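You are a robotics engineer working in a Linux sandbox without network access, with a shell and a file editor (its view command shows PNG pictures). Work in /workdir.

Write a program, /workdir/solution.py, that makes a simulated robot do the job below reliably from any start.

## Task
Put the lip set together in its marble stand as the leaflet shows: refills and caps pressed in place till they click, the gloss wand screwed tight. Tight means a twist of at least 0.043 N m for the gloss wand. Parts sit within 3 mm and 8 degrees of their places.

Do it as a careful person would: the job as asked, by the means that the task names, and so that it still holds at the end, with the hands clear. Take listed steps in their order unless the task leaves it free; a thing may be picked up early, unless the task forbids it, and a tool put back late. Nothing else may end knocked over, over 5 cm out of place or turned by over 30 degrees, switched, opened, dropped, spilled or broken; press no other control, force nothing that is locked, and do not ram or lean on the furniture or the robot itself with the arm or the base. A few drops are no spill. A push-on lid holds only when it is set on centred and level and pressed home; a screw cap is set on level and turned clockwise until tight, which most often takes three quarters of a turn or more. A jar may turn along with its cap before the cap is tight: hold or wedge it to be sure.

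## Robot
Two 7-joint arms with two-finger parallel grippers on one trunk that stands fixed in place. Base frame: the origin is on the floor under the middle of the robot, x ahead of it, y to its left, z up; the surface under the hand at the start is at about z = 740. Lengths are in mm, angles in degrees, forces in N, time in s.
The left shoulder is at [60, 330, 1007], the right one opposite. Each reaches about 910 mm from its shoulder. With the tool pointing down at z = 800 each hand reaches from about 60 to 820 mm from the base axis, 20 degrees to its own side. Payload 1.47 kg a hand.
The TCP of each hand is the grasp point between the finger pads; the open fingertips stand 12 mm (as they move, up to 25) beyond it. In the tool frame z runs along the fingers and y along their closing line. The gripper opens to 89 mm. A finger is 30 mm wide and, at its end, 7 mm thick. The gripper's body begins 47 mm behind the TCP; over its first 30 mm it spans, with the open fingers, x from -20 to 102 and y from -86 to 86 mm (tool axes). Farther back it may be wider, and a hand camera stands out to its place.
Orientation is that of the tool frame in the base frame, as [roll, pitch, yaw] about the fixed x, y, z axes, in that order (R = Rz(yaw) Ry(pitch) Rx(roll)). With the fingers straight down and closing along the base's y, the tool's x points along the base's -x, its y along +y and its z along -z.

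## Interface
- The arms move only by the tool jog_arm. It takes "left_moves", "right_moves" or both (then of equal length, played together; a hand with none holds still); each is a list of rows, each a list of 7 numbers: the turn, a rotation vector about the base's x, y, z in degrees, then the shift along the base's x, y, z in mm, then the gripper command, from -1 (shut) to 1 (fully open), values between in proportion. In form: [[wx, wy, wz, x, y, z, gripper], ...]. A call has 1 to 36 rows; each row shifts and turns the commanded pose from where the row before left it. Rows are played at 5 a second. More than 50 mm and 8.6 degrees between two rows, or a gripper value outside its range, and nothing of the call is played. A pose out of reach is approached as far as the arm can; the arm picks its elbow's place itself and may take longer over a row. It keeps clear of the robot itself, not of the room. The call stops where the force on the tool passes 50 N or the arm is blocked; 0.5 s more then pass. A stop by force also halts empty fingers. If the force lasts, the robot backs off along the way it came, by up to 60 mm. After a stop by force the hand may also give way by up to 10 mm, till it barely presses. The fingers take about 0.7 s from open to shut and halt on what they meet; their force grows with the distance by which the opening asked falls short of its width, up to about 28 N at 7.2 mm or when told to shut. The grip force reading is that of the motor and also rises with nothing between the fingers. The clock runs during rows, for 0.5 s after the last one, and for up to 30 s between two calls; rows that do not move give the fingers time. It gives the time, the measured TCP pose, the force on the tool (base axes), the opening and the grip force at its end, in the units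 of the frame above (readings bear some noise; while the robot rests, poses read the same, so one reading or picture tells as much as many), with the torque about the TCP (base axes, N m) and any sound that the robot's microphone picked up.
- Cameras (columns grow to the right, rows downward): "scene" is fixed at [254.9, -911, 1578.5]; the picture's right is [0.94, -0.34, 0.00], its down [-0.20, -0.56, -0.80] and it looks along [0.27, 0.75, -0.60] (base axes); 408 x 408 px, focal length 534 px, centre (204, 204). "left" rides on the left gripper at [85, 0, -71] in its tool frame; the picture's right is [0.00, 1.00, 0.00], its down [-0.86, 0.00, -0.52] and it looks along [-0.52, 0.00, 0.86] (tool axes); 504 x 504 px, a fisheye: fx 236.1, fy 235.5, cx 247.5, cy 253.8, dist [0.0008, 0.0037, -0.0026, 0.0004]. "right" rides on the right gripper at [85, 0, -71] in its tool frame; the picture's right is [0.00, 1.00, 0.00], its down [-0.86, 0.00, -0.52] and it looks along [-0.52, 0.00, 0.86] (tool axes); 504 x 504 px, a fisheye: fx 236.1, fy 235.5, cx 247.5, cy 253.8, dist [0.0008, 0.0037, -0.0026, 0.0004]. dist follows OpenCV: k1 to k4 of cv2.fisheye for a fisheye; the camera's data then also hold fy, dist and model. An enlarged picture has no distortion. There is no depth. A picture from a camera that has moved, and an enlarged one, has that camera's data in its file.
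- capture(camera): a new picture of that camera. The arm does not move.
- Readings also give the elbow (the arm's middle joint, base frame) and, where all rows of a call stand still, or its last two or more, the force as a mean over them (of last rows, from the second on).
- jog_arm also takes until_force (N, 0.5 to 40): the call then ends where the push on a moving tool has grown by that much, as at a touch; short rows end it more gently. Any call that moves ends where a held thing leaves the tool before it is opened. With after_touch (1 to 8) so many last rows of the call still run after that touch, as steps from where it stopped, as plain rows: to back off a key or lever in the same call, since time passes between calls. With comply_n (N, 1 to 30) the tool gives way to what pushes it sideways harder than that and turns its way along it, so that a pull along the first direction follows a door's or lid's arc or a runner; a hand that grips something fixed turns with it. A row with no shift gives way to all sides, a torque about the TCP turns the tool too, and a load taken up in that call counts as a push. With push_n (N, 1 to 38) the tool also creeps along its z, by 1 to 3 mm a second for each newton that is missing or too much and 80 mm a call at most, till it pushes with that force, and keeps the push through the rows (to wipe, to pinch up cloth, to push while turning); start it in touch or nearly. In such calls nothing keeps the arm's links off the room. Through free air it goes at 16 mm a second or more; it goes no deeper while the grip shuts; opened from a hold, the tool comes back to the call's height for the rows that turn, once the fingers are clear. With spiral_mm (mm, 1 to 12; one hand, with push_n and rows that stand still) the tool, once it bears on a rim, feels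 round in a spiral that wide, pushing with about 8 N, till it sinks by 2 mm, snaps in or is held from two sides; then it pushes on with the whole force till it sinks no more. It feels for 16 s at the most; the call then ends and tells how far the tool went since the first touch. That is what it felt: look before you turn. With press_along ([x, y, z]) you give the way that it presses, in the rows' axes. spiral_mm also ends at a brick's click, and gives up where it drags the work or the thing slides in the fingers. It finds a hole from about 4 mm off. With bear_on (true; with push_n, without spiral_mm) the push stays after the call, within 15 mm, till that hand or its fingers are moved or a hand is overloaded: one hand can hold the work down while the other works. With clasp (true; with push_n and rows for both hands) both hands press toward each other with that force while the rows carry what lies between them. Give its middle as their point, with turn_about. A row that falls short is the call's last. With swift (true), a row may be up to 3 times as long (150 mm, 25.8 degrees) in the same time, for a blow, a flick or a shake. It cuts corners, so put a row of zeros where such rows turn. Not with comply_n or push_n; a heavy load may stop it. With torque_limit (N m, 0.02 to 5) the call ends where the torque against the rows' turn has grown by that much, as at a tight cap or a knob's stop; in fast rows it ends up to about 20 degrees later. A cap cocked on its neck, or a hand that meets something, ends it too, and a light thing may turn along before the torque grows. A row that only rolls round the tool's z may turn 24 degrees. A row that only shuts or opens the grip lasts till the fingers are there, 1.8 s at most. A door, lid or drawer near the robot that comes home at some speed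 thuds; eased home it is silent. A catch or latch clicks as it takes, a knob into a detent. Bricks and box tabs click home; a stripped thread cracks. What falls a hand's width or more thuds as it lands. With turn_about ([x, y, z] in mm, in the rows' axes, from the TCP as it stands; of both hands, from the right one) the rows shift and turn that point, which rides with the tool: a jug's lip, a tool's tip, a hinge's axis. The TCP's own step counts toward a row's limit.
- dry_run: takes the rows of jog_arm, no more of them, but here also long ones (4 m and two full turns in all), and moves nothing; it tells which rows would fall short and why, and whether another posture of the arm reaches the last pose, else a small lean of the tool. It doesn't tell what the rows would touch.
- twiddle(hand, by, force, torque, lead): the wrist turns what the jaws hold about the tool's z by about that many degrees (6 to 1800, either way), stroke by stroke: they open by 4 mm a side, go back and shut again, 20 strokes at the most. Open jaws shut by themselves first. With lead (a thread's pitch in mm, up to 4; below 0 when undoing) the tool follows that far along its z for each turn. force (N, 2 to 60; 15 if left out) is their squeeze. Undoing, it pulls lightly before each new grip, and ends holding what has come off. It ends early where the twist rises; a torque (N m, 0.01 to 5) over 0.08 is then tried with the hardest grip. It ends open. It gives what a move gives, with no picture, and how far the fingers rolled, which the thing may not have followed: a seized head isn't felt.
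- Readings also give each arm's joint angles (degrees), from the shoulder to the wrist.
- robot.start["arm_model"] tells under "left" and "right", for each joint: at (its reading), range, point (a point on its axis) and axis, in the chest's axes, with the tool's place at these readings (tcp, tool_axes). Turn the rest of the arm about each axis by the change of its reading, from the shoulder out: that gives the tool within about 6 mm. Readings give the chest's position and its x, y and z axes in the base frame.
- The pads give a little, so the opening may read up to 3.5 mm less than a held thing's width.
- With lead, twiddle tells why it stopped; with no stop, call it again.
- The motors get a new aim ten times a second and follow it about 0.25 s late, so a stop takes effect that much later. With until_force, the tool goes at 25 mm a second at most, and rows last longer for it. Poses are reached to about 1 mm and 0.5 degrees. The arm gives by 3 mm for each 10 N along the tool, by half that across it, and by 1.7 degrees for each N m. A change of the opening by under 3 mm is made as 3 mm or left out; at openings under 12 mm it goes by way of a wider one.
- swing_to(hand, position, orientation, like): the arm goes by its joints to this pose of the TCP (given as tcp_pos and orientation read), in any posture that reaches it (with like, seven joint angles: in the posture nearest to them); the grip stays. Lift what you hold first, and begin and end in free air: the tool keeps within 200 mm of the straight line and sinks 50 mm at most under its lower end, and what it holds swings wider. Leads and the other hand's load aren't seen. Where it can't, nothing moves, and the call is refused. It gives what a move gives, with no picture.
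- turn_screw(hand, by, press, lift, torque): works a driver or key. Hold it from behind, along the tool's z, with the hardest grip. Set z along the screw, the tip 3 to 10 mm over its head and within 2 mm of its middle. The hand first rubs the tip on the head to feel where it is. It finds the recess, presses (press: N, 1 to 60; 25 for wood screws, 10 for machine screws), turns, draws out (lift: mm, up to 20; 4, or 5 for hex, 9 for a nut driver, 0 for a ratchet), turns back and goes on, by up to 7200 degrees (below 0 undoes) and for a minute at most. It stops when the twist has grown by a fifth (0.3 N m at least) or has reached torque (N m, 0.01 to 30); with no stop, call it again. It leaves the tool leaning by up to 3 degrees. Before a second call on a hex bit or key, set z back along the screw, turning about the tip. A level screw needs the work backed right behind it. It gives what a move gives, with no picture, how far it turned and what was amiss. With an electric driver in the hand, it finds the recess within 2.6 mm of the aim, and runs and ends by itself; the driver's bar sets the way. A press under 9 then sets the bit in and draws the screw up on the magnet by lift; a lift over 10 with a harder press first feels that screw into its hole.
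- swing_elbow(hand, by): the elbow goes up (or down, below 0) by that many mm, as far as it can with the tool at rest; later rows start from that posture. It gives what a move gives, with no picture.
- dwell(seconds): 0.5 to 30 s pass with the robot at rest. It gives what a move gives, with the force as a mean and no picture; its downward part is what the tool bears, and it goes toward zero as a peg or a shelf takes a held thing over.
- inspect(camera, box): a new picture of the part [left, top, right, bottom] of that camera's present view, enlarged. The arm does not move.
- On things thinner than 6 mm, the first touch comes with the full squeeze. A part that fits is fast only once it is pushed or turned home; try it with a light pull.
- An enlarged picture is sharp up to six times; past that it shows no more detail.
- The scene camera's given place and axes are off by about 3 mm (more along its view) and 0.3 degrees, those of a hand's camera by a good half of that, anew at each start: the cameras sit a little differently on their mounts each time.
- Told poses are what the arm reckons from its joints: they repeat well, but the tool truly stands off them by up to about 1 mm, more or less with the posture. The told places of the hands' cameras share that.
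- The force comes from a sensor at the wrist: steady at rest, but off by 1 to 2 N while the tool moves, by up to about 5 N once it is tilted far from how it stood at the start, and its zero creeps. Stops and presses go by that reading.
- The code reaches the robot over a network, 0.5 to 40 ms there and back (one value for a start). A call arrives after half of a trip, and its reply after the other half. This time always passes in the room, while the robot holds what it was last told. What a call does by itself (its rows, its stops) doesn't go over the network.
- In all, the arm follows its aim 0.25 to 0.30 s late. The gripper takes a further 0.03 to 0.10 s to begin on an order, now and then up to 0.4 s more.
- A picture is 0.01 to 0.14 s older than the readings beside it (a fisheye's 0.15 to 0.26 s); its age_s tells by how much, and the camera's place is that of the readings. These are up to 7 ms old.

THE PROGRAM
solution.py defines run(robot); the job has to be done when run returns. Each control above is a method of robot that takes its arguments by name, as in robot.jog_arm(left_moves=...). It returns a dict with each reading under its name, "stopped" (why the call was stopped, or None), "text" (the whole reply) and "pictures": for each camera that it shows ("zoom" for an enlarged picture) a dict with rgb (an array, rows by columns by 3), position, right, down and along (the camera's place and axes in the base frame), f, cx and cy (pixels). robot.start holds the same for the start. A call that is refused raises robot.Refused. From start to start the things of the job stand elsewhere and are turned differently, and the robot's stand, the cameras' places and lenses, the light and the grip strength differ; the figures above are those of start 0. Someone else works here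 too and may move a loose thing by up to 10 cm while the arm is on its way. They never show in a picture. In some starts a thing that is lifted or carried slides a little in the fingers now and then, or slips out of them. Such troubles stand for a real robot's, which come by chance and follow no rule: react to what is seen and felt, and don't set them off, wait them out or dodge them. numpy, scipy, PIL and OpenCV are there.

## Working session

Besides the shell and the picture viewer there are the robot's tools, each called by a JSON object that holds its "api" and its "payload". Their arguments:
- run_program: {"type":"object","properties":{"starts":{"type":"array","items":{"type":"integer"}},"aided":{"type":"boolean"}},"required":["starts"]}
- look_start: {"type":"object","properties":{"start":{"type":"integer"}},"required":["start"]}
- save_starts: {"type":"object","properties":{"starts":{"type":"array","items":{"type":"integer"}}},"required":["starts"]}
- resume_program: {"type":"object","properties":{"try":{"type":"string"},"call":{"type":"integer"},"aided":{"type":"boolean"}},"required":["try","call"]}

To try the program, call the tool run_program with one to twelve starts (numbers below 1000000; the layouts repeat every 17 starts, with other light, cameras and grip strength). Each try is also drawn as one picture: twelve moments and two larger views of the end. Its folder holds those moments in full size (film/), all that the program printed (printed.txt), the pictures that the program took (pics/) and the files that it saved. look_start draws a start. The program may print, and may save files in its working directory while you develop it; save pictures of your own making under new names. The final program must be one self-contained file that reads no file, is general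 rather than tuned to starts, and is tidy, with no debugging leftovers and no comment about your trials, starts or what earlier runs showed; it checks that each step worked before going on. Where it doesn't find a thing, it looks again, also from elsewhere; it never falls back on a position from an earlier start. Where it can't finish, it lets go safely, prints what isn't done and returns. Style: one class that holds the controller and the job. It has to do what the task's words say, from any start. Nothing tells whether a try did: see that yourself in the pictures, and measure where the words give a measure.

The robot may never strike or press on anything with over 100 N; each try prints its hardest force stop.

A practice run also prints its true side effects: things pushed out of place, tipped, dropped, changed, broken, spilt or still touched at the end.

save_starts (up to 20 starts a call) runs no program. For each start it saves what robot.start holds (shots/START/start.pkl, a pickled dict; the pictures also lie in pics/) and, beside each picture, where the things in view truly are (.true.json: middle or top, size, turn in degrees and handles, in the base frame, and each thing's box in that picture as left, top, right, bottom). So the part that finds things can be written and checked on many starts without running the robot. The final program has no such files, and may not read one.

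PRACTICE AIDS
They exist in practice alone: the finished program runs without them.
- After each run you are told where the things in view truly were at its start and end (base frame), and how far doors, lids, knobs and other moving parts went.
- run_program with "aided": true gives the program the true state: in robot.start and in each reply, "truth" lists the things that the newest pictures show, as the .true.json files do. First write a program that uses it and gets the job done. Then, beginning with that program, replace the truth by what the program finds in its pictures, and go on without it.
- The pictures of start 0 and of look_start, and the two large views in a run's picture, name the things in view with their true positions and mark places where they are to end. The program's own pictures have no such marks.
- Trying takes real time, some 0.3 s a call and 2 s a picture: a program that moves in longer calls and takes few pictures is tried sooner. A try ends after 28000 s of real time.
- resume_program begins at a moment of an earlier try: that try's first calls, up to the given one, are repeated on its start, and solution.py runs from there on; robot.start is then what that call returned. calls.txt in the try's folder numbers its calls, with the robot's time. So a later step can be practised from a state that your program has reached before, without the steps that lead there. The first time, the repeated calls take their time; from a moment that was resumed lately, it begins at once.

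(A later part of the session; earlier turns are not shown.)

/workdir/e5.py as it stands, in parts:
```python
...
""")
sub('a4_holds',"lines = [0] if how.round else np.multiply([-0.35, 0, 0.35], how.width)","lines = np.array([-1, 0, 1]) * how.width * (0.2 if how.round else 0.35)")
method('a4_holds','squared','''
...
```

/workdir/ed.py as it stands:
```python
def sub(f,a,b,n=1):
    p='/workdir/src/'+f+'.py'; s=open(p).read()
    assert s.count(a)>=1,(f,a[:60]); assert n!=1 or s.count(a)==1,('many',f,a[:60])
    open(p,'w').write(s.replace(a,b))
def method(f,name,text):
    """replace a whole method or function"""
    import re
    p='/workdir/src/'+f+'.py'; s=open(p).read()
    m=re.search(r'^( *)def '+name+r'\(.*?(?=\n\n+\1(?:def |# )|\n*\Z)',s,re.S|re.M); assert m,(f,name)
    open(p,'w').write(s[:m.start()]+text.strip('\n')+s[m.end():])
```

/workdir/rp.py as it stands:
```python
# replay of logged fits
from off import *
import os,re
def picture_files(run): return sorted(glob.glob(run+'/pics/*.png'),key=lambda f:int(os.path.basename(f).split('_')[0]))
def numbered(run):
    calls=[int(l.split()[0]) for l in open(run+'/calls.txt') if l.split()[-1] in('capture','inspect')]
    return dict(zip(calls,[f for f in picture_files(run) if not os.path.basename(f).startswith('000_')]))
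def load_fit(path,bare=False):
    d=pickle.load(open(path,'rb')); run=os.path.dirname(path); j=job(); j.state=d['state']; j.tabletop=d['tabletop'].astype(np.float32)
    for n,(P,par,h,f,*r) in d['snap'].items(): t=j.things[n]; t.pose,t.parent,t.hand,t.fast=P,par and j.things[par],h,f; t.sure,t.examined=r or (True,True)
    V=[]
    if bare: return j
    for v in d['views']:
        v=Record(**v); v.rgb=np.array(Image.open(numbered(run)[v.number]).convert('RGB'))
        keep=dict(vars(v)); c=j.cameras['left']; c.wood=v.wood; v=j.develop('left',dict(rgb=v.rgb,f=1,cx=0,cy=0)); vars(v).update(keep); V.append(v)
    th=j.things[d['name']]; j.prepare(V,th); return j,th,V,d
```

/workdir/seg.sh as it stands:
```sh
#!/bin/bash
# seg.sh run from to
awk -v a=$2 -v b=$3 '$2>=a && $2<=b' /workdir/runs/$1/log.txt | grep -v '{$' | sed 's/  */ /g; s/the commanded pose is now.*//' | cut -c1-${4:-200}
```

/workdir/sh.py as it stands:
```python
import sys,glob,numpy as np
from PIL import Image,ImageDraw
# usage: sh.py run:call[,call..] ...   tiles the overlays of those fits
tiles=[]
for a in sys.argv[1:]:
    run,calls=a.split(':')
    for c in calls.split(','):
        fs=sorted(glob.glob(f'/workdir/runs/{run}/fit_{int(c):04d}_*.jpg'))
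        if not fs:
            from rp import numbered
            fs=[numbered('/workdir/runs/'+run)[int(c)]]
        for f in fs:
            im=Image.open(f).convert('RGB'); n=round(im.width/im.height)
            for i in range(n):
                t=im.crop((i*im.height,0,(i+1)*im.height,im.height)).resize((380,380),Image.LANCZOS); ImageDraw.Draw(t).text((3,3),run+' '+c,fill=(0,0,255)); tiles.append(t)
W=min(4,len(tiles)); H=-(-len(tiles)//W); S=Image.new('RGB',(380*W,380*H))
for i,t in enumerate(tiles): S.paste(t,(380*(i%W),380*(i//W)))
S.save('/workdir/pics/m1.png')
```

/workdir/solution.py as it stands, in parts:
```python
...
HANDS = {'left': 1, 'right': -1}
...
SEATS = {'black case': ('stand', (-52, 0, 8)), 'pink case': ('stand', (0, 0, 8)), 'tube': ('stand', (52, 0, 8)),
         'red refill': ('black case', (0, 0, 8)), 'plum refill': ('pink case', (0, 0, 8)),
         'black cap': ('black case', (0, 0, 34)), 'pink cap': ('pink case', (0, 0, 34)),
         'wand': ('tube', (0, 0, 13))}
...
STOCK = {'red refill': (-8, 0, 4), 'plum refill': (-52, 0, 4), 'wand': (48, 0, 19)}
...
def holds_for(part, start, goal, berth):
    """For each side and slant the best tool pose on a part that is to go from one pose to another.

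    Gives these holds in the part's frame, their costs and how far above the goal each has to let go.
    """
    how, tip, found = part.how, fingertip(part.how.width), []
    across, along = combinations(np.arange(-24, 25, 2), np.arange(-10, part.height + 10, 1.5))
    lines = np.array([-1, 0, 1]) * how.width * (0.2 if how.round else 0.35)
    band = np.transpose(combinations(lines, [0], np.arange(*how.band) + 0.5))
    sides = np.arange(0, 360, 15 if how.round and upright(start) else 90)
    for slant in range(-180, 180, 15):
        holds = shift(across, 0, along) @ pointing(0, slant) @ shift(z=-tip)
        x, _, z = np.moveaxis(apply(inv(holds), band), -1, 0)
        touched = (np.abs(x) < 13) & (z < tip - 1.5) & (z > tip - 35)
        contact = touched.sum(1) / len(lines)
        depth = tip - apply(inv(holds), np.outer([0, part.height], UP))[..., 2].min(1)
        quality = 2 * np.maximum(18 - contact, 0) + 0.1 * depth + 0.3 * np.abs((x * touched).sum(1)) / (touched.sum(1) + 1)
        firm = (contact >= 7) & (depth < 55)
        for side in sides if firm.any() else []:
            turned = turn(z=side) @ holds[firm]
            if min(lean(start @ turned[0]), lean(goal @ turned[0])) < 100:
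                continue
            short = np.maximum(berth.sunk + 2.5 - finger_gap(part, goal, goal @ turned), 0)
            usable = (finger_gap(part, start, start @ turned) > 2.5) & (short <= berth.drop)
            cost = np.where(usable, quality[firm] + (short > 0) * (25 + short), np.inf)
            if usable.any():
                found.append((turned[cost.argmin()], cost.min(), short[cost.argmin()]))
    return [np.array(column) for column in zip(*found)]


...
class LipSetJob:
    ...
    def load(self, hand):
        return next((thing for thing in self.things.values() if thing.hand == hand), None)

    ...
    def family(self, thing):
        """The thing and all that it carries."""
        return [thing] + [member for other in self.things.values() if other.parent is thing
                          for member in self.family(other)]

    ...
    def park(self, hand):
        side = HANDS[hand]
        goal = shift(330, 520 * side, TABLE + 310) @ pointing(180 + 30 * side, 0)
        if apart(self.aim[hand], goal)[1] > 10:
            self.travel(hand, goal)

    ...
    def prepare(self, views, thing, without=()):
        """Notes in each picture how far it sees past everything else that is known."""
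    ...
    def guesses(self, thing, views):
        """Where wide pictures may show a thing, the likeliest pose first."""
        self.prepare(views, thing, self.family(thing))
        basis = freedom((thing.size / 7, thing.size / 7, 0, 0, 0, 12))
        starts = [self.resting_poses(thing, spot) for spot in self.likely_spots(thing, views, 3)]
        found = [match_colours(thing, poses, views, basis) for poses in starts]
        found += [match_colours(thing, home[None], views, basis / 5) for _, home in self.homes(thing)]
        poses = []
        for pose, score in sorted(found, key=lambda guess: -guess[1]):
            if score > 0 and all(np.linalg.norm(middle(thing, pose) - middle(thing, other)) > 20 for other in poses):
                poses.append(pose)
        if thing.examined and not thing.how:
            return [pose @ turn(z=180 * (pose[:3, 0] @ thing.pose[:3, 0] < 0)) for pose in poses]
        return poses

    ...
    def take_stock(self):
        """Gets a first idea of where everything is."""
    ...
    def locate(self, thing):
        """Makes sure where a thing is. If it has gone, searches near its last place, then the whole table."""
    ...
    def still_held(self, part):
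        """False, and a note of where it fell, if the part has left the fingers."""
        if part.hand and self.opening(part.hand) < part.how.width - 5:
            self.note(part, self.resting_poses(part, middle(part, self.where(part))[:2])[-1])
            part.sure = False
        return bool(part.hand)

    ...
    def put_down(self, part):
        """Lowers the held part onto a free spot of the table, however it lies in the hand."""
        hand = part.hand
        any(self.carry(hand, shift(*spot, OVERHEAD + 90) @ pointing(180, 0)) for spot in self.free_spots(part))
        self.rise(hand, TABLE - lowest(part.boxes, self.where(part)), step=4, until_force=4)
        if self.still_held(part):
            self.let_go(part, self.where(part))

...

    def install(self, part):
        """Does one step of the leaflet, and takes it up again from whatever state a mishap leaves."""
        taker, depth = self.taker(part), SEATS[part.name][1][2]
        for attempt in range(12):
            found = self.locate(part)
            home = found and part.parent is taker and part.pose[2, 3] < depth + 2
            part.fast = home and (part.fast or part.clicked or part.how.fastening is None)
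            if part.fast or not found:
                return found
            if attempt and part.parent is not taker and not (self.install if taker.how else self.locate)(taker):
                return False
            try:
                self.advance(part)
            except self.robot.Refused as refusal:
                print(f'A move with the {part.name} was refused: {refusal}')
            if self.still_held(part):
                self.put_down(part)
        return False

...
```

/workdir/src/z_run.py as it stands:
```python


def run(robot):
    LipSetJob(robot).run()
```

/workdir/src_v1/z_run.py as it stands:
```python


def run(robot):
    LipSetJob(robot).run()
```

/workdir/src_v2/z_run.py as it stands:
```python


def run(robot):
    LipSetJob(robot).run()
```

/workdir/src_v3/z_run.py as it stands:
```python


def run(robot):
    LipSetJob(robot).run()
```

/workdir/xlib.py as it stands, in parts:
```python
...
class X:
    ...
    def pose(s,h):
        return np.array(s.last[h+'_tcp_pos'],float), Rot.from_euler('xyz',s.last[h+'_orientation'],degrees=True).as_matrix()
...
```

```bash
cd /workdir && python - <<'E'
from ed import *
# an empty survey
sub('e_see','''        self.prepare(views, thing, self.family(thing))
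        basis''','''        if not views:
            return []
        self.prepare(views, thing, self.family(thing))
        basis''')
method('g_job','install','''
    def install(self, part):
        """Does one step of the leaflet, and takes it up again from whatever state a mishap leaves."""
        taker, depth = self.taker(part), SEATS[part.name][1][2]
        for attempt in range(12):
            found = self.locate(part) or self.locate(part)
            home = found and part.parent is taker and part.pose[2, 3] < depth + 2
            part.fast = home and (part.fast or part.clicked or part.how.fastening is None)
            if part.fast or not found:
                return found
            if attempt and part.parent is not taker and not (self.install if taker.how else self.locate)(taker):
                return False
            self.attempt(self.advance, part)
            if self.still_held(part):
                self.put_down(part)
        return False
''')
method('g_job','run','''
    def assemble(self):
        """Finds everything and does the leaflet's steps, up to one that cannot be done."""
        self.take_stock()
        for thing in self.things.values():
            if thing.kind != 'leaflet' and thing.name not in STOCK:
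                self.locate(thing)
        # The caps get a second look at the end: they show that all below them has stayed in place.
        steps = [*SEATS, 'black cap', 'pink cap']
        return self.things['stand'].examined and all(self.install(self.things[name]) for name in steps)

    def withdraw(self, hand):
        if self.load(hand):
            self.put_down(self.load(hand))
        self.park(hand)

    def attempt(self, action, *arguments):
        """Does an action, or as much of it as the robot accepts."""
        try:
            action(*arguments)
        except self.robot.Refused as refusal:
            print(f'The robot refused a move: {refusal}')

    def run(self):
        self.attempt(self.assemble)
        for hand in HANDS:
            self.attempt(self.withdraw, hand)
        missing = [name for name in SEATS if not self.things[name].fast]
        if missing:
            print('Not done:', ', '.join(missing))
''')
sub('g_job',"        for attempt in range(12):\n            found","        for repeat in range(12):\n            found")
sub('g_job',"if attempt and part.parent","if repeat and part.parent")
sub('a4_holds',"""        quality = 2 * np.maximum(18 - contact, 0) + 0.1 * depth + 0.3 * np.abs((x * touched).sum(1)) / (touched.sum(1) + 1)
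""","""        off_centre = np.abs((x * touched).sum(1)) / (touched.sum(1) + 1)
        flaws = 2 * np.maximum(18 - contact, 0) + 0.1 * depth + 0.3 * off_centre
""")
sub('a4_holds',"quality[firm]","flaws[firm]")
E
cat > build.sh <<'E'
#!/bin/bash
cd /workdir/src; python - "${1:-x_dev.py}" <<'P'
import sys
def rd(n): return open(n+'.py').read().strip('\n')
top='\n\n\n'.join(rd(n) for n in 'a_head a2_things a3_fit a4_holds'.split())
cls='\n\n'.join(rd(n) for n in 'b_init c_motion d_camera e_see f_plan g_job'.split())
open('../solution.py','w').write(top+'\n\n\n'+cls+'\n\n\n'+rd(sys.argv[1][:-3])+'\n')
P
python -m py_compile ../solution.py
E
./build.sh z_run.py; awk 'length>120{print FILENAME":"FNR": "length}' solution.py; wc solution.py; python -m pyflakes solution.py 2>&1 | head; python - <<'E'
import re,ast
s=open('/workdir/solution.py').read()
t=ast.parse(s)
names=[n.name for n in ast.walk(t) if isinstance(n,ast.FunctionDef)]+[x.id for n in t.body if isinstance(n,ast.Assign) for tt in n.targets for x in ast.walk(tt) if isinstance(x,ast.Name)]
print([n for n in names if len(re.findall(r'\b'+n+r'\b',s))<2])
E
```

```text
 1491  9215 77746 solution.py
python3.13: No module named pyflakes
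['__init__']
```

```bash
cd /workdir && python - <<'E'
from ed import *
sub('g_job',"found = self.locate(part) or self.locate(part)","found = any(self.locate(part) for _ in range(2))")
E
./build.sh
cat > ends.py <<'E'
import sys,glob,re
# last truth-checked sightings per run
for d in sorted(glob.glob('/workdir/runs/%s_start*'%sys.argv[1]),key=lambda x:int(x.split('start')[1])):
    print(d.split('/')[-1],open(d+'/printed.txt').read().strip()[-200:])
E
```

```text
(no output)
```

{"api": "run_program", "payload": {"starts": [18,205,206,207,209,210,211,213,215,217], "aided": true}}

```text
start 18: the program ran to its end; ended at 725 s after 488 calls; force stops 0; side effects: none; picture: runs/029_start18/film.png
truly, at the start (base frame, mm): marble lipstick stand middle [436.0, -58.0, 753.0], turned 131.0 degrees; lipstick case middle [669.0, 357.0, 762.0], turned -45.0 degrees; lipstick case middle [583.0, 255.0, 762.0], turned 95.0 degrees; lip gloss tube middle [595.0, -5.0, 772.0], turned 93.0 degrees; lipstick refill middle [681.0, -241.0, 778.0], turned -117.0 degrees; square lipstick cap middle [652.0, 176.0, 752.0], turned 179.0 degrees; lipstick refill middle [701.0, -202.0, 778.0], turned -117.0 degrees; square lipstick cap middle [591.0, 364.0, 752.0], turned 91.0 degrees; gloss wand middle [656.0, -291.0, 799.0], turned -117.0 degrees; refill holder middle [678.0, -249.0, 771.0], turned -117.0 degrees
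truly, at the end (base frame, mm): marble lipstick stand middle [436.0, -58.0, 753.0], turned 131.0 degrees; lipstick case middle [471.0, -98.0, 770.0], turned -139.0 degrees; lipstick case middle [437.0, -58.0, 770.0], turned 41.0 degrees; lip gloss tube middle [402.0, -19.0, 780.0], turned 42.0 degrees; square lipstick cap middle [471.0, -98.0, 806.0], turned 41.0 degrees; square lipstick cap middle [437.0, -58.0, 806.0], turned 41.0 degrees; gloss wand middle [402.0, -19.0, 802.0], turned 134.0 degrees

start 205: the program ran to its end; ended at 771 s after 513 calls; force stops 0; side effects: none; picture: runs/029_start205/film.png
truly, at the start (base frame, mm): marble lipstick stand middle [436.0, -58.0, 753.0], turned 131.0 degrees; lipstick case middle [669.0, 357.0, 762.0], turned -45.0 degrees; lipstick case middle [583.0, 255.0, 762.0], turned 95.0 degrees; lip gloss tube middle [595.0, -5.0, 772.0], turned 93.0 degrees; lipstick refill middle [681.0, -241.0, 778.0], turned -117.0 degrees; square lipstick cap middle [652.0, 176.0, 752.0], turned 179.0 degrees; lipstick refill middle [701.0, -202.0, 778.0], turned -117.0 degrees; square lipstick cap middle [591.0, 364.0, 752.0], turned 91.0 degrees; gloss wand middle [656.0, -291.0, 799.0], turned -117.0 degrees; refill holder middle [678.0, -249.0, 771.0], turned -117.0 degrees
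truly, at the end (base frame, mm): marble lipstick stand middle [436.0, -58.0, 753.0], turned 131.0 degrees; lipstick case middle [471.0, -98.0, 770.0], turned -49.0 degrees; lipstick case middle [437.0, -59.0, 770.0], turned 41.0 degrees; lip gloss tube middle [402.0, -19.0, 780.0], turned 42.0 degrees; square lipstick cap middle [471.0, -98.0, 806.0], turned 41.0 degrees; square lipstick cap middle [437.0, -59.0, 806.0], turned 41.0 degrees; gloss wand middle [402.0, -19.0, 802.0], turned 132.0 degrees

start 206: the program ran to its end; ended at 923 s after 621 calls; force stops 0; side effects: none; picture: runs/029_start206/film.png
truly, at the start (base frame, mm): marble lipstick stand middle [736.0, -222.0, 753.0], turned -83.0 degrees; lipstick case middle [502.0, -103.0, 762.0], turned -104.0 degrees; lipstick case middle [575.0, 63.0, 762.0], turned 14.0 degrees; lip gloss tube middle [562.0, 137.0, 772.0], turned 63.0 degrees; lipstick refill middle [518.0, -259.0, 778.0], turned -54.0 degrees; square lipstick cap middle [701.0, -36.0, 752.0], turned 177.0 degrees; lipstick refill middle [492.0, -224.0, 778.0], turned -54.0 degrees; square lipstick cap middle [568.0, -61.0, 752.0], turned -145.0 degrees; gloss wand middle [551.0, -304.0, 799.0], turned -54.0 degrees; refill holder middle [523.0, -266.0, 771.0], turned -54.0 degrees
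truly, at the end (base frame, mm): marble lipstick stand middle [736.0, -222.0, 753.0], turned -83.0 degrees; lipstick case middle [730.0, -170.0, 770.0], turned -173.0 degrees; lipstick case middle [736.0, -221.0, 770.0], turned 7.0 degrees; lip gloss tube middle [742.0, -273.0, 780.0], turned 4.0 degrees; square lipstick cap middle [730.0, -170.0, 806.0], turned -174.0 degrees; square lipstick cap middle [736.0, -221.0, 806.0], turned -173.0 degrees; gloss wand middle [742.0, -273.0, 802.0], turned 95.0 degrees; refill holder middle [523.0, -266.0, 771.0], turned -54.0 degrees

start 207: the program ran to its end; ended at 811 s after 541 calls; force stops 0; side effects: none; picture: runs/029_start207/film.png
truly, at the start (base frame, mm): marble lipstick stand middle [639.0, 45.0, 753.0], turned 158.0 degrees; lipstick case middle [543.0, 254.0, 762.0], turned -39.0 degrees; lipstick case middle [455.0, 12.0, 762.0], turned -100.0 degrees; lip gloss tube middle [658.0, -284.0, 772.0], turned 48.0 degrees; lipstick refill middle [514.0, -249.0, 778.0], turned -128.0 degrees; square lipstick cap middle [759.0, 155.0, 752.0], turned -27.0 degrees; lipstick refill middle [541.0, -214.0, 778.0], turned -128.0 degrees; square lipstick cap middle [583.0, 163.0, 752.0], turned -89.0 degrees; gloss wand middle [480.0, -294.0, 799.0], turned -128.0 degrees; refill holder middle [509.0, -256.0, 771.0], turned -128.0 degrees
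truly, at the end (base frame, mm): marble lipstick stand middle [640.0, 45.0, 753.0], turned 157.0 degrees; lipstick case middle [688.0, 25.0, 770.0], turned -113.0 degrees; lipstick case middle [640.0, 45.0, 770.0], turned -112.0 degrees; lip gloss tube middle [592.0, 65.0, 780.0], turned 69.0 degrees; lipstick refill middle [688.0, 25.0, 790.0], turned -157.0 degrees; square lipstick cap middle [688.0, 25.0, 806.0], turned 158.0 degrees; lipstick refill middle [640.0, 45.0, 790.0], turned -155.0 degrees; square lipstick cap middle [640.0, 45.0, 806.0], turned 158.0 degrees; gloss wand middle [592.0, 65.0, 802.0], turned 101.0 degrees; refill holder middle [509.0, -256.0, 771.0], turned -128.0 degrees

start 209: the program ran to its end; ended at 993 s after 651 calls; force stops 0; side effects: none; picture: runs/029_start209/film.png
truly, at the start (base frame, mm): marble lipstick stand middle [570.0, 62.0, 753.0], turned 41.0 degrees; lipstick case middle [504.0, -110.0, 762.0], turned -75.0 degrees; lipstick case middle [574.0, 283.0, 762.0], turned 100.0 degrees; lip gloss tube middle [445.0, -233.0, 772.0], turned 48.0 degrees; lipstick refill middle [684.0, -216.0, 778.0], turned -109.0 degrees; square lipstick cap middle [755.0, 159.0, 752.0], turned -149.0 degrees; lipstick refill middle [698.0, -175.0, 778.0], turned -109.0 degrees; square lipstick cap middle [655.0, 262.0, 752.0], turned 136.0 degrees; gloss wand middle [666.0, -269.0, 799.0], turned -109.0 degrees; refill holder middle [682.0, -224.0, 771.0], turned -109.0 degrees
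truly, at the end (base frame, mm): marble lipstick stand middle [571.0, 62.0, 753.0], turned 41.0 degrees; lipstick case middle [532.0, 28.0, 770.0], turned -49.0 degrees; lipstick case middle [571.0, 62.0, 770.0], turned 41.0 degrees; lip gloss tube middle [610.0, 97.0, 780.0], turned 39.0 degrees; square lipstick cap middle [532.0, 28.0, 806.0], turned -48.0 degrees; square lipstick cap middle [571.0, 62.0, 806.0], turned 131.0 degrees; gloss wand middle [610.0, 97.0, 802.0], turned 114.0 degrees

start 210: the program ran to its end; ended at 780 s after 527 calls; force stops 0; side effects: none; picture: runs/029_start210/film.png
truly, at the start (base frame, mm): marble lipstick stand middle [603.0, -16.0, 753.0], turned 9.0 degrees; lipstick case middle [730.0, 109.0, 762.0], turned 23.0 degrees; lipstick case middle [554.0, 227.0, 762.0], turned -97.0 degrees; lip gloss tube middle [719.0, -152.0, 772.0], turned -92.0 degrees; lipstick refill middle [583.0, -158.0, 778.0], turned -60.0 degrees; square lipstick cap middle [579.0, 79.0, 752.0], turned 20.0 degrees; lipstick refill middle [561.0, -120.0, 778.0], turned -60.0 degrees; square lipstick cap middle [395.0, 224.0, 752.0], turned -69.0 degrees; gloss wand middle [611.0, -207.0, 799.0], turned -60.0 degrees; refill holder middle [587.0, -165.0, 771.0], turned -60.0 degrees
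truly, at the end (base frame, mm): marble lipstick stand middle [603.0, -16.0, 753.0], turned 9.0 degrees; lipstick case middle [553.0, -25.0, 770.0], turned 9.0 degrees; lipstick case middle [604.0, -17.0, 770.0], turned -81.0 degrees; lip gloss tube middle [655.0, -8.0, 780.0], turned -81.0 degrees; lipstick refill middle [553.0, -25.0, 790.0], turned -51.0 degrees; square lipstick cap middle [553.0, -25.0, 806.0], turned -171.0 degrees; lipstick refill middle [604.0, -17.0, 790.0], turned -36.0 degrees; square lipstick cap middle [604.0, -17.0, 806.0], turned 99.0 degrees; gloss wand middle [655.0, -8.0, 802.0], turned 99.0 degrees

start 211: the program ran to its end; ended at 856 s after 573 calls; force stops 0; side effects: none; picture: runs/029_start211/film.png
truly, at the start (base frame, mm): marble lipstick stand middle [490.0, 29.0, 753.0], turned -46.0 degrees; lipstick case middle [617.0, 165.0, 762.0], turned -164.0 degrees; lipstick case middle [599.0, 277.0, 762.0], turned 12.0 degrees; lip gloss tube middle [679.0, -128.0, 772.0], turned 24.0 degrees; lipstick refill middle [588.0, -258.0, 778.0], turned -113.0 degrees; square lipstick cap middle [665.0, 19.0, 752.0], turned 176.0 degrees; lipstick refill middle [605.0, -217.0, 778.0], turned -113.0 degrees; square lipstick cap middle [694.0, 254.0, 752.0], turned -174.0 degrees; gloss wand middle [567.0, -310.0, 799.0], turned -113.0 degrees; refill holder middle [585.0, -265.0, 771.0], turned -113.0 degrees
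truly, at the end (base frame, mm): marble lipstick stand middle [490.0, 29.0, 753.0], turned -46.0 degrees; lipstick case middle [454.0, 66.0, 770.0], turned 134.0 degrees; lipstick case middle [490.0, 30.0, 770.0], turned -46.0 degrees; lip gloss tube middle [526.0, -8.0, 780.0], turned 44.0 degrees; square lipstick cap middle [454.0, 66.0, 806.0], turned 44.0 degrees; square lipstick cap middle [490.0, 30.0, 806.0], turned -46.0 degrees; gloss wand middle [526.0, -8.0, 802.0], turned -139.0 degrees

start 213: the program ran to its end; ended at 512 s after 304 calls; force stops 0; side effects: none; picture: runs/029_start213/film.png
truly, at the start (base frame, mm): marble lipstick stand middle [641.0, 34.0, 753.0], turned 0.0 degrees; lipstick case middle [594.0, -178.0, 762.0], turned 64.0 degrees; lipstick case middle [659.0, 299.0, 762.0], turned -132.0 degrees; lip gloss tube middle [557.0, -365.0, 772.0], turned 13.0 degrees; lipstick refill middle [747.0, -301.0, 778.0], turned -77.0 degrees; square lipstick cap middle [424.0, 5.0, 752.0], turned -121.0 degrees; lipstick refill middle [737.0, -259.0, 778.0], turned -77.0 degrees; square lipstick cap middle [483.0, -60.0, 752.0], turned 87.0 degrees; gloss wand middle [760.0, -356.0, 799.0], turned -77.0 degrees
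truly, at the end (base frame, mm): marble lipstick stand middle [641.0, 34.0, 753.0], turned 0.0 degrees; lipstick case middle [589.0, 33.0, 770.0], turned 90.0 degrees; lipstick case middle [634.0, 27.0, 780.0], turned 108.0 degrees; lip gloss tube middle [557.0, -365.0, 772.0], turned 13.0 degrees; lipstick refill middle [747.0, -301.0, 778.0], turned -77.0 degrees; square lipstick cap middle [424.0, 5.0, 752.0], turned -121.0 degrees; lipstick refill middle [737.0, -259.0, 778.0], turned -77.0 degrees; square lipstick cap middle [483.0, -60.0, 752.0], turned 87.0 degrees; gloss wand middle [760.0, -356.0, 799.0], turned -77.0 degrees
Not done: pink case, tube, red refill, plum refill, black cap, pink cap, wand

start 215: the program ran to its end; ended at 784 s after 523 calls; force stops 0; side effects: none; picture: runs/029_start215/film.png
truly, at the start (base frame, mm): marble lipstick stand middle [526.0, 103.0, 753.0], turned -177.0 degrees; lipstick case middle [518.0, -51.0, 762.0], turned -36.0 degrees; lipstick case middle [589.0, 14.0, 762.0], turned 80.0 degrees; lip gloss tube middle [742.0, -77.0, 772.0], turned -163.0 degrees; lipstick refill middle [636.0, -98.0, 778.0], turned -103.0 degrees; square lipstick cap middle [573.0, 216.0, 752.0], turned -157.0 degrees; lipstick refill middle [646.0, -55.0, 778.0], turned -103.0 degrees; square lipstick cap middle [750.0, 113.0, 752.0], turned 177.0 degrees; gloss wand middle [623.0, -152.0, 799.0], turned -103.0 degrees; refill holder middle [634.0, -106.0, 771.0], turned -103.0 degrees
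truly, at the end (base frame, mm): marble lipstick stand middle [526.0, 103.0, 753.0], turned -177.0 degrees; lipstick case middle [579.0, 106.0, 770.0], turned 3.0 degrees; lipstick case middle [527.0, 103.0, 770.0], turned 93.0 degrees; lip gloss tube middle [474.0, 101.0, 780.0], turned -177.0 degrees; lipstick refill middle [579.0, 106.0, 790.0], turned -73.0 degrees; square lipstick cap middle [579.0, 106.0, 806.0], turned 93.0 degrees; lipstick refill middle [527.0, 103.0, 790.0], turned -87.0 degrees; square lipstick cap middle [527.0, 103.0, 806.0], turned 93.0 degrees; gloss wand middle [474.0, 101.0, 802.0], turned 81.0 degrees

start 217: the program ran to its end; ended at 793 s after 531 calls; force stops 0; side effects: none; picture: runs/029_start217/film.png
truly, at the start (base frame, mm): marble lipstick stand middle [502.0, 57.0, 753.0], turned 92.0 degrees; lipstick case middle [686.0, 159.0, 762.0], turned 146.0 degrees; lipstick case middle [641.0, 275.0, 762.0], turned 60.0 degrees; lip gloss tube middle [673.0, -31.0, 772.0], turned -154.0 degrees; lipstick refill middle [626.0, -143.0, 778.0], turned -62.0 degrees; square lipstick cap middle [758.0, 254.0, 752.0], turned 101.0 degrees; lipstick refill middle [605.0, -104.0, 778.0], turned -62.0 degrees; square lipstick cap middle [516.0, 292.0, 752.0], turned 73.0 degrees; gloss wand middle [652.0, -192.0, 799.0], turned -62.0 degrees
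truly, at the end (base frame, mm): marble lipstick stand middle [502.0, 57.0, 753.0], turned 92.0 degrees; lipstick case middle [504.0, 5.0, 770.0], turned 92.0 degrees; lipstick case middle [502.0, 57.0, 770.0], turned 2.0 degrees; lip gloss tube middle [500.0, 109.0, 780.0], turned -177.0 degrees; lipstick refill middle [504.0, 5.0, 790.0], turned -28.0 degrees; square lipstick cap middle [504.0, 5.0, 806.0], turned -178.0 degrees; lipstick refill middle [502.0, 57.0, 790.0], turned -28.0 degrees; square lipstick cap middle [502.0, 57.0, 806.0], turned 92.0 degrees; gloss wand middle [500.0, 109.0, 802.0], turned 128.0 degrees
```

```bash
cd /workdir && python brief.py 029 1100; ./seg.sh 029_start213 95 215 210
```

```text
029_start18 | bcase: Pl18/0/0 | pcase: Pl17/0/0 | tube: Pl4/0/0 | rrefi: Pr12/0/0/17 | prefi: Pr12/0/0/17 | bcap: Pl23/15/75/10 | pcap: Pl19/15/75/10 | wand: Pr3/0/0 ins tw524 | bcap: | pcap: | grip 28.5 END 725
029_start205 | bcase: Pl18/0/0 | pcase: Pl17/0/0 refit pink case!@124 take!@125 Pl17/0/0 | tube: Pl4/0/0 | rrefi: Pr12/0/0/14 | prefi: Pr12/0/0/17 | bcap: Pl23/15/75/14 | pcap: Pl19/15/75/14 | wand: Pr3/0/0 ins tw540 | bcap: | pcap: | grip 28.4 END 772
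029_start206 | bcase: Pr24/0/0 | pcase: Pr17/0/0 | tube: Pr7/0/0 | rrefi: Pr17/0/0/17 | prefi: Pr16/0/0/17 | bcap: DET | bcase: Pr23/30/60/14 | pcap: DET | pcase: Pr8/15/15/14 | wand: Pr8/15/15 ins . . . . . . . s s s s | bcap: | pcap: | grip 28.6 END 923
029_start207 | bcase: Pl25/0/0 | pcase: Pl17/0/0 | tube: Pr4/0/0 | rrefi: Pr23/15/15 spiral@240/17 | prefi: Pr18/0/0 carry!@283 SLIP@283 recognise plum refill!@290 | pcase: Pl14/0/0/17 | bcap: Pl28/30/60/14 | pcap: Pl22/15/75/10 | wand: Pr4/0/0 ins tw544 | bcap: | pcap: | grip 24.3 END 811
029_start209 | bcase: Pl17/0/0 | pcase: Pl17/0/0 refit pink case!@123 take!@124 recognise pink case!@133 Pl17/0/0 | tube: Pl7/0/0 | rrefi: Pr12/0/0/17 | prefi: Pr12/0/0/17 | bcap: DET | bcase: Pr22/15/75/10 | pcap: DET | pcase: Pl23/30/60/14 | wand: Pr8/15/15 ins . . . s . . . . . s s s s | bcap: | pcap: | grip 28.5 END 993
029_start210 | bcase: Pl27/0/0 | pcase: Pl17/0/0 | tube: Pr3/0/0 | rrefi: Pr11/0/0/17 | prefi: Pr12/0/0/17 | bcap: DET | bcase: Pl24/30/60/10 | pcap: Pl29/15/75/10 | wand: Pr4/0/0 ins tw518 | bcap: | pcap: | grip 28.7 END 780
029_start211 | bcase: Pl18/0/0 | pcase: Pl17/0/0 | tube: Pr4/0/0 | rrefi: Pr12/0/0/17 | prefi: Pr12/0/0 spiral@295/17 | bcap: DET | bcase: Pl22/15/75/10 | pcap: DET | pcase: Pr26/30/60/10 | wand: Pr3/0/0 ins tw719 | bcap: | pcap: | grip 28.4 END 856
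029_start213 | bcase: Pr17/0/0 | pcase: Pl17/0/0 SLIP@134 recognise pink case!@142 noplan NO-DETOUR noplan NO-DETOUR noplan NO-DETOUR noplan NO-DETOUR noplan NO-DETOUR noplan NO-DETOUR noplan NO-DETOUR noplan NO-DETOUR noplan NO-DETOUR noplan NO-DETOUR noplan NO-DETOUR noplan NO-DETOUR noplan NO-DETOUR noplan NO-DETOUR noplan NO-DETOUR noplan NO-DETOUR noplan NO-DETOUR noplan NO-DETOUR noplan NO-DETOUR noplan NO-DETOUR noplan NO-DETOUR noplan NO-DETOUR noplan NO-DETOUR noplan NO-DETOUR noplan NO-DETOUR noplan NO-DETOUR noplan NO-DETOUR noplan NO-DETOUR noplan NO-DETOUR noplan NO-DETOUR noplan NO-DETOUR noplan NO-DETOUR noplan NO-DETOUR noplan NO-DETOUR noplan NO-DETOUR noplan NO-DETOUR noplan NO-DETOUR noplan NO-DETOUR noplan NO-DETOUR noplan NO-DETOUR noplan NO-DETOUR noplan NO-DETOUR noplan NO-DETOUR noplan NO-DETOUR noplan NO-DETOUR noplan NO-DETOUR noplan NO-DETOUR noplan NO-DETOUR noplan NO-DETOUR noplan NO-DETOUR noplan NO-DETOUR noplan NO-DETOUR noplan NO-DETOUR noplan NO-DETOUR noplan NO-DETOUR install!@303 | grip 26.4 END 512
029_start215 | bcase: Pl17/0/0 | pcase: Pl17/0/0 | tube: Pr9/15/15 | rrefi: Pr11/0/0/17 | prefi: Pr11/0/0/17 | bcap: Pl23/15/75/10 | pcap: DET | pcase: Pl24/15/75/10 | wand: Pr3/0/0 ins tw545 | bcap: | pcap: | grip 27.5 END 784
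029_start217 | bcase: Pl17/0/0 | pcase: Pl17/0/0 | tube: Pr4/0/0 | rrefi: Pr11/0/0/17 | prefi: Pr11/0/0/17 | bcap: DET | bcase: Pr26/30/60/10 | pcap: Pl24/30/60/10 | wand: Pr3/0/0 ins tw525 | bcap: | pcap: | grip 28.6 END 793
 158 96 > jog_arm {'comply_n': 2} [589.7, 33.3, 794.9] F [0.1, 0.4, 0.9] T [-0.04, 0.0, 0.01] w 24.8 g 26.4 the force on the tool changed by as much as was asked; the c 
 158 96 } insert black case True off goal (tool axes) [ 0.3 -0.5 0. ] base [ 0.5 -0.3 -0. ]
 158 96 } deliver black case 
 158 96 } fasten black case True
 160 98 let_go black case None
 176 111 recognise stand True [0.92/0.93/0.5] moved [0.3 0.5 0.2] -> [641.7 33.9 753.8] lean 0.2 in None err [ 0.7 -0.1 0.8] tilt 0
 176 111 recognise black case True [0.91/0.75/0.9] moved [ 0.3 -0.2 -0.2] -> [590. 33.6 770.5] lean 0.1 in stand err [1. 0.6 0.5] tilt 0
 176 111 } locate black case True
 176 111 } install black case True
 190 118 recognise pink case True [0.96/0.76/0.5] moved [-0.2 0.1 0.2] -> [658.6 299.2 762.5] lean 0.0 in None err [-0.4 0.2 0.5] tilt 0
 190 118 } locate pink case True
 190 118 plan pink case left cost 17 pick tilt 0 hold [ 0. 0. 46.4] lean 0 cpu 0.2
 198 122 refit pink case left True [0.93/0.65/0.2] moved [-0.1 0.4 0. ] -> [658.5 299.7 762.5] lean 0.1 in None err [-0.5 0.7 0.5] tilt 0
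 202 125 refit pink case left True [0.99/0.81/0.6] moved [-0.2 -0. -0.2] -> [658.3 299.7 762.4] lean 0.1 in None err [-0.7 0.7 0.4] tilt 0
 208 130 } take pink case True
 208 130 lookout pink case offset [-5.1 2.6 57.8] tilt 0 cam down cpu 0.2
 215 134 still_held pink case False
 215 134 } deliver pink case None
 215 134 } deliver pink case None
 227 142 recognise pink case False [0.26/0.29/-0.9 0.31/0.63/0.2 0.31/0.61/0.2 0.61/0.86/0.6] moved [0. 0. 0.] -> [636.9 35.6 778.5] lean 90.0 in None err [ 2.9 8.6 -1.5] tilt 62
 241 150 guesses pink case [array([636., 30., 778.])]
 250 156 recognise pink case True [0.33/0.34/-0.1 0.31/0.14/-0.9 0.28/0.35/-0.0 0.92/0.74/0.5] moved [-2.5 -3.2 2.8] -> [634. 26.6 781.3] lean 60.7 in None err [-0. -0.4 1.3] tilt 62
 250 156 } locate pink case True
 260 163 recognise stand True [0.87/0.96/0.5] moved [-0. -0.6 -0.5] -> [641.7 33.3 753.3] lean 0.2 in None err [ 0.7 -0.7 0.3] tilt 0
 260 163 } locate stand True
 260 163 plan pink case None
 260 163 plan pink case None
 260 163 } plan_detour pink case None
 260 163 plan pink case None
 260 163 plan pink case None
 260 163 } plan_detour pink case None
 260 163 plan pink case None
 260 163 plan pink case None
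 260 163 } plan_detour pink case None
 260 163 plan pink case None
 260 163 plan pink case None
 260 163 } plan_detour pink case None
 260 163 plan pink case None
 260 163 plan pink case None
 260 163 } plan_detour pink case None
 272 169 recognise pink case True [0.88/0.71/0.5] moved [ 0.6 -0.1 0.4] -> [634.6 26.6 781.8] lean 61.1 in None err [ 0.6 -0.4 1.8] tilt 62
 272 169 } locate pink case True
 286 177 recognise stand True [0.86/0.95/0.5] moved [0.1 0.1 0.1] -> [641.7 33.4 753.3] lean 0.2 in None err [ 0.7 -0.6 0.3] tilt 0
 286 177 } locate stand True
 286 177 plan pink case None
 286 177 plan pink case None
 286 177 } plan_detour pink case None
 286 177 plan pink case None
 286 177 plan pink case None
 286 177 } plan_detour pink case None
 286 177 plan pink case None
 286 177 plan pink case None
 286 177 } plan_detour pink case None
 286 177 plan pink case None
 286 177 plan pink case None
 286 177 } plan_detour pink case None
 286 177 plan pink case None
 286 177 plan pink case None
 286 177 } plan_detour pink case None
 296 183 recognise pink case True [0.92/0.72/0.5] moved [ 0.1 -0.1 -0.1] -> [634.7 26.5 781.7] lean 61.3 in None err [ 0.7 -0.5 1.7] tilt 62
 296 183 } locate pink case True
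 312 191 recognise stand True [0.89/0.94/0.5] moved [-0.2 0. 0.2] -> [641.5 33.5 753.5] lean 0.2 in None err [ 0.5 -0.5 0.5] tilt 0
 312 191 } locate stand True
 312 191 plan pink case None
 312 191 plan pink case None
 312 191 } plan_detour pink case None
 312 191 plan pink case None
 312 191 plan pink case None
 312 191 } plan_detour pink case None
 312 191 plan pink case None
 312 191 plan pink case None
 312 191 } plan_detour pink case None
 312 191 plan pink case None
 312 191 plan pink case None
 312 191 } plan_detour pink case None
 312 191 plan pink case None
 312 191 plan pink case None
 312 191 } plan_detour pink case None
 323 197 recognise pink case True [0.95/0.74/0.4] moved [-0.2 -0. -0. ] -> [634.5 26.5 781.7] lean 61.5 in None err [ 0.5 -0.5 1.7] tilt 62
 323 197 } locate pink case True
 336 205 recognise stand True [0.88/0.96/0.5] moved [ 0.1 0.1 -0.2] -> [641.6 33.6 753.3] lean 0.2 in None err [ 0.6 -0.4 0.3] tilt 0
 336 205 } locate stand True
 336 205 plan pink case None
 336 205 plan pink case None
 336 205 } plan_detour pink case None
 336 205 plan pink case None
 336 205 plan pink case None
 336 205 } plan_detour pink case None
 336 205 plan pink case None
 336 205 plan pink case None
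 336 205 } plan_detour pink case None
 336 205 plan pink case None
 336 205 plan pink case None
 336 205 } plan_detour pink case None
 336 205 plan pink case None
 336 205 plan pink case None
 336 205 } plan_detour pink case None
 346 211 recognise pink case True [0.95/0.74/0.4] moved [ 0.2 0.1 -0. ] -> [634.6 26.5 781.6] lean 61.6 in None err [ 0.6 -0.5 1.6] tilt 62
 346 211 } locate pink case True
```

```bash
cd /workdir && python sh.py 029_start213:156,169; cat t_rec.py; cat t_plan.py | head -40
```

```text
from rp import *
_f=fit
def fit2(*a):
    r=_f(*a); print('%.2f/%.2f/%.1f'%(r.support,r.colour,r.gold),end=' '); return r
best_fit.__globals__['fit']=fit2
for f in sys.argv[1:]:
    j,th,V,d=load_fit(glob.glob('runs/%s/fit_%04d_*%s.pkl'%(f.split(':')[0],int(f.split(':')[1]),(f.split(':')+[''])[2]))[0])
    if d['op']=='refit': j.close_up=lambda *a:V[0]; r=j.refit(th.hand or 'left',th)
    else: r=j.recognise(th,V)
    P=j.where(th); print(r,middle(th,P),'%.1f'%lean(P),th.parent and th.parent.name,[(t['centre'],t['tilt']) for t in d['truth'] if th.kind in t['name'] and 'holder' not in t['name']])
from off import *
import json
def world(s):
    j=LipSetJob(Record(start=pickle.load(open(f'/workdir/shots/{s}/start.pkl','rb'))))
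    T={}
    for f in glob.glob(f'/workdir/shots/{s}/pics/*.true.json'):
        d=json.load(open(f)); d=d if isinstance(d,list) else d.get('things',d)
        for t in d: T[(t['name'],tuple(t['centre']))]=t
    for t in T.values():
        k=kind_of(t); c=[a for a in j.things.values() if a.kind==k and a.pose is None]
        if c and k not in('refill','wand'): c[0].pose=true_pose(t,c[0])
    H=j.things['holder']
    if H.pose is not None:
        for n in STOCK: j.note(j.things[n],H.pose@shift(*STOCK[n]),H)
    return j
if __name__=='__main__':
  for s in map(int,sys.argv[1:]):
    j=world(s); line=[]; t0=time.time()
    for n in SEATS:
        p=j.things[n]
        if p.pose is None or j.things['stand'].pose is None: line.append(n+' unseen'); p.pose=None if j.things['stand'].pose is None else j.note(p,j.poses_at(j.seat(p))[0],j.taker(p)) or p.pose; continue
        r=j.plan(p,j.where(p),j.seat(p))
        line.append('%s %s'%(n[:1]+p.kind[:3],'%s%.0f/%.0f/%.0f'%(r.hand[0],r.cost,180-lean(j.where(p)@r.hold),180-lean(r.hold)) if r else 'NONE' if not j.plan_fetch(p) else 'DETOUR'))
        j.note(p,j.poses_at(j.seat(p))[0],j.taker(p))
    print(s,'%.0fs'%(time.time()-t0),' | '.join(line),flush=True)
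```

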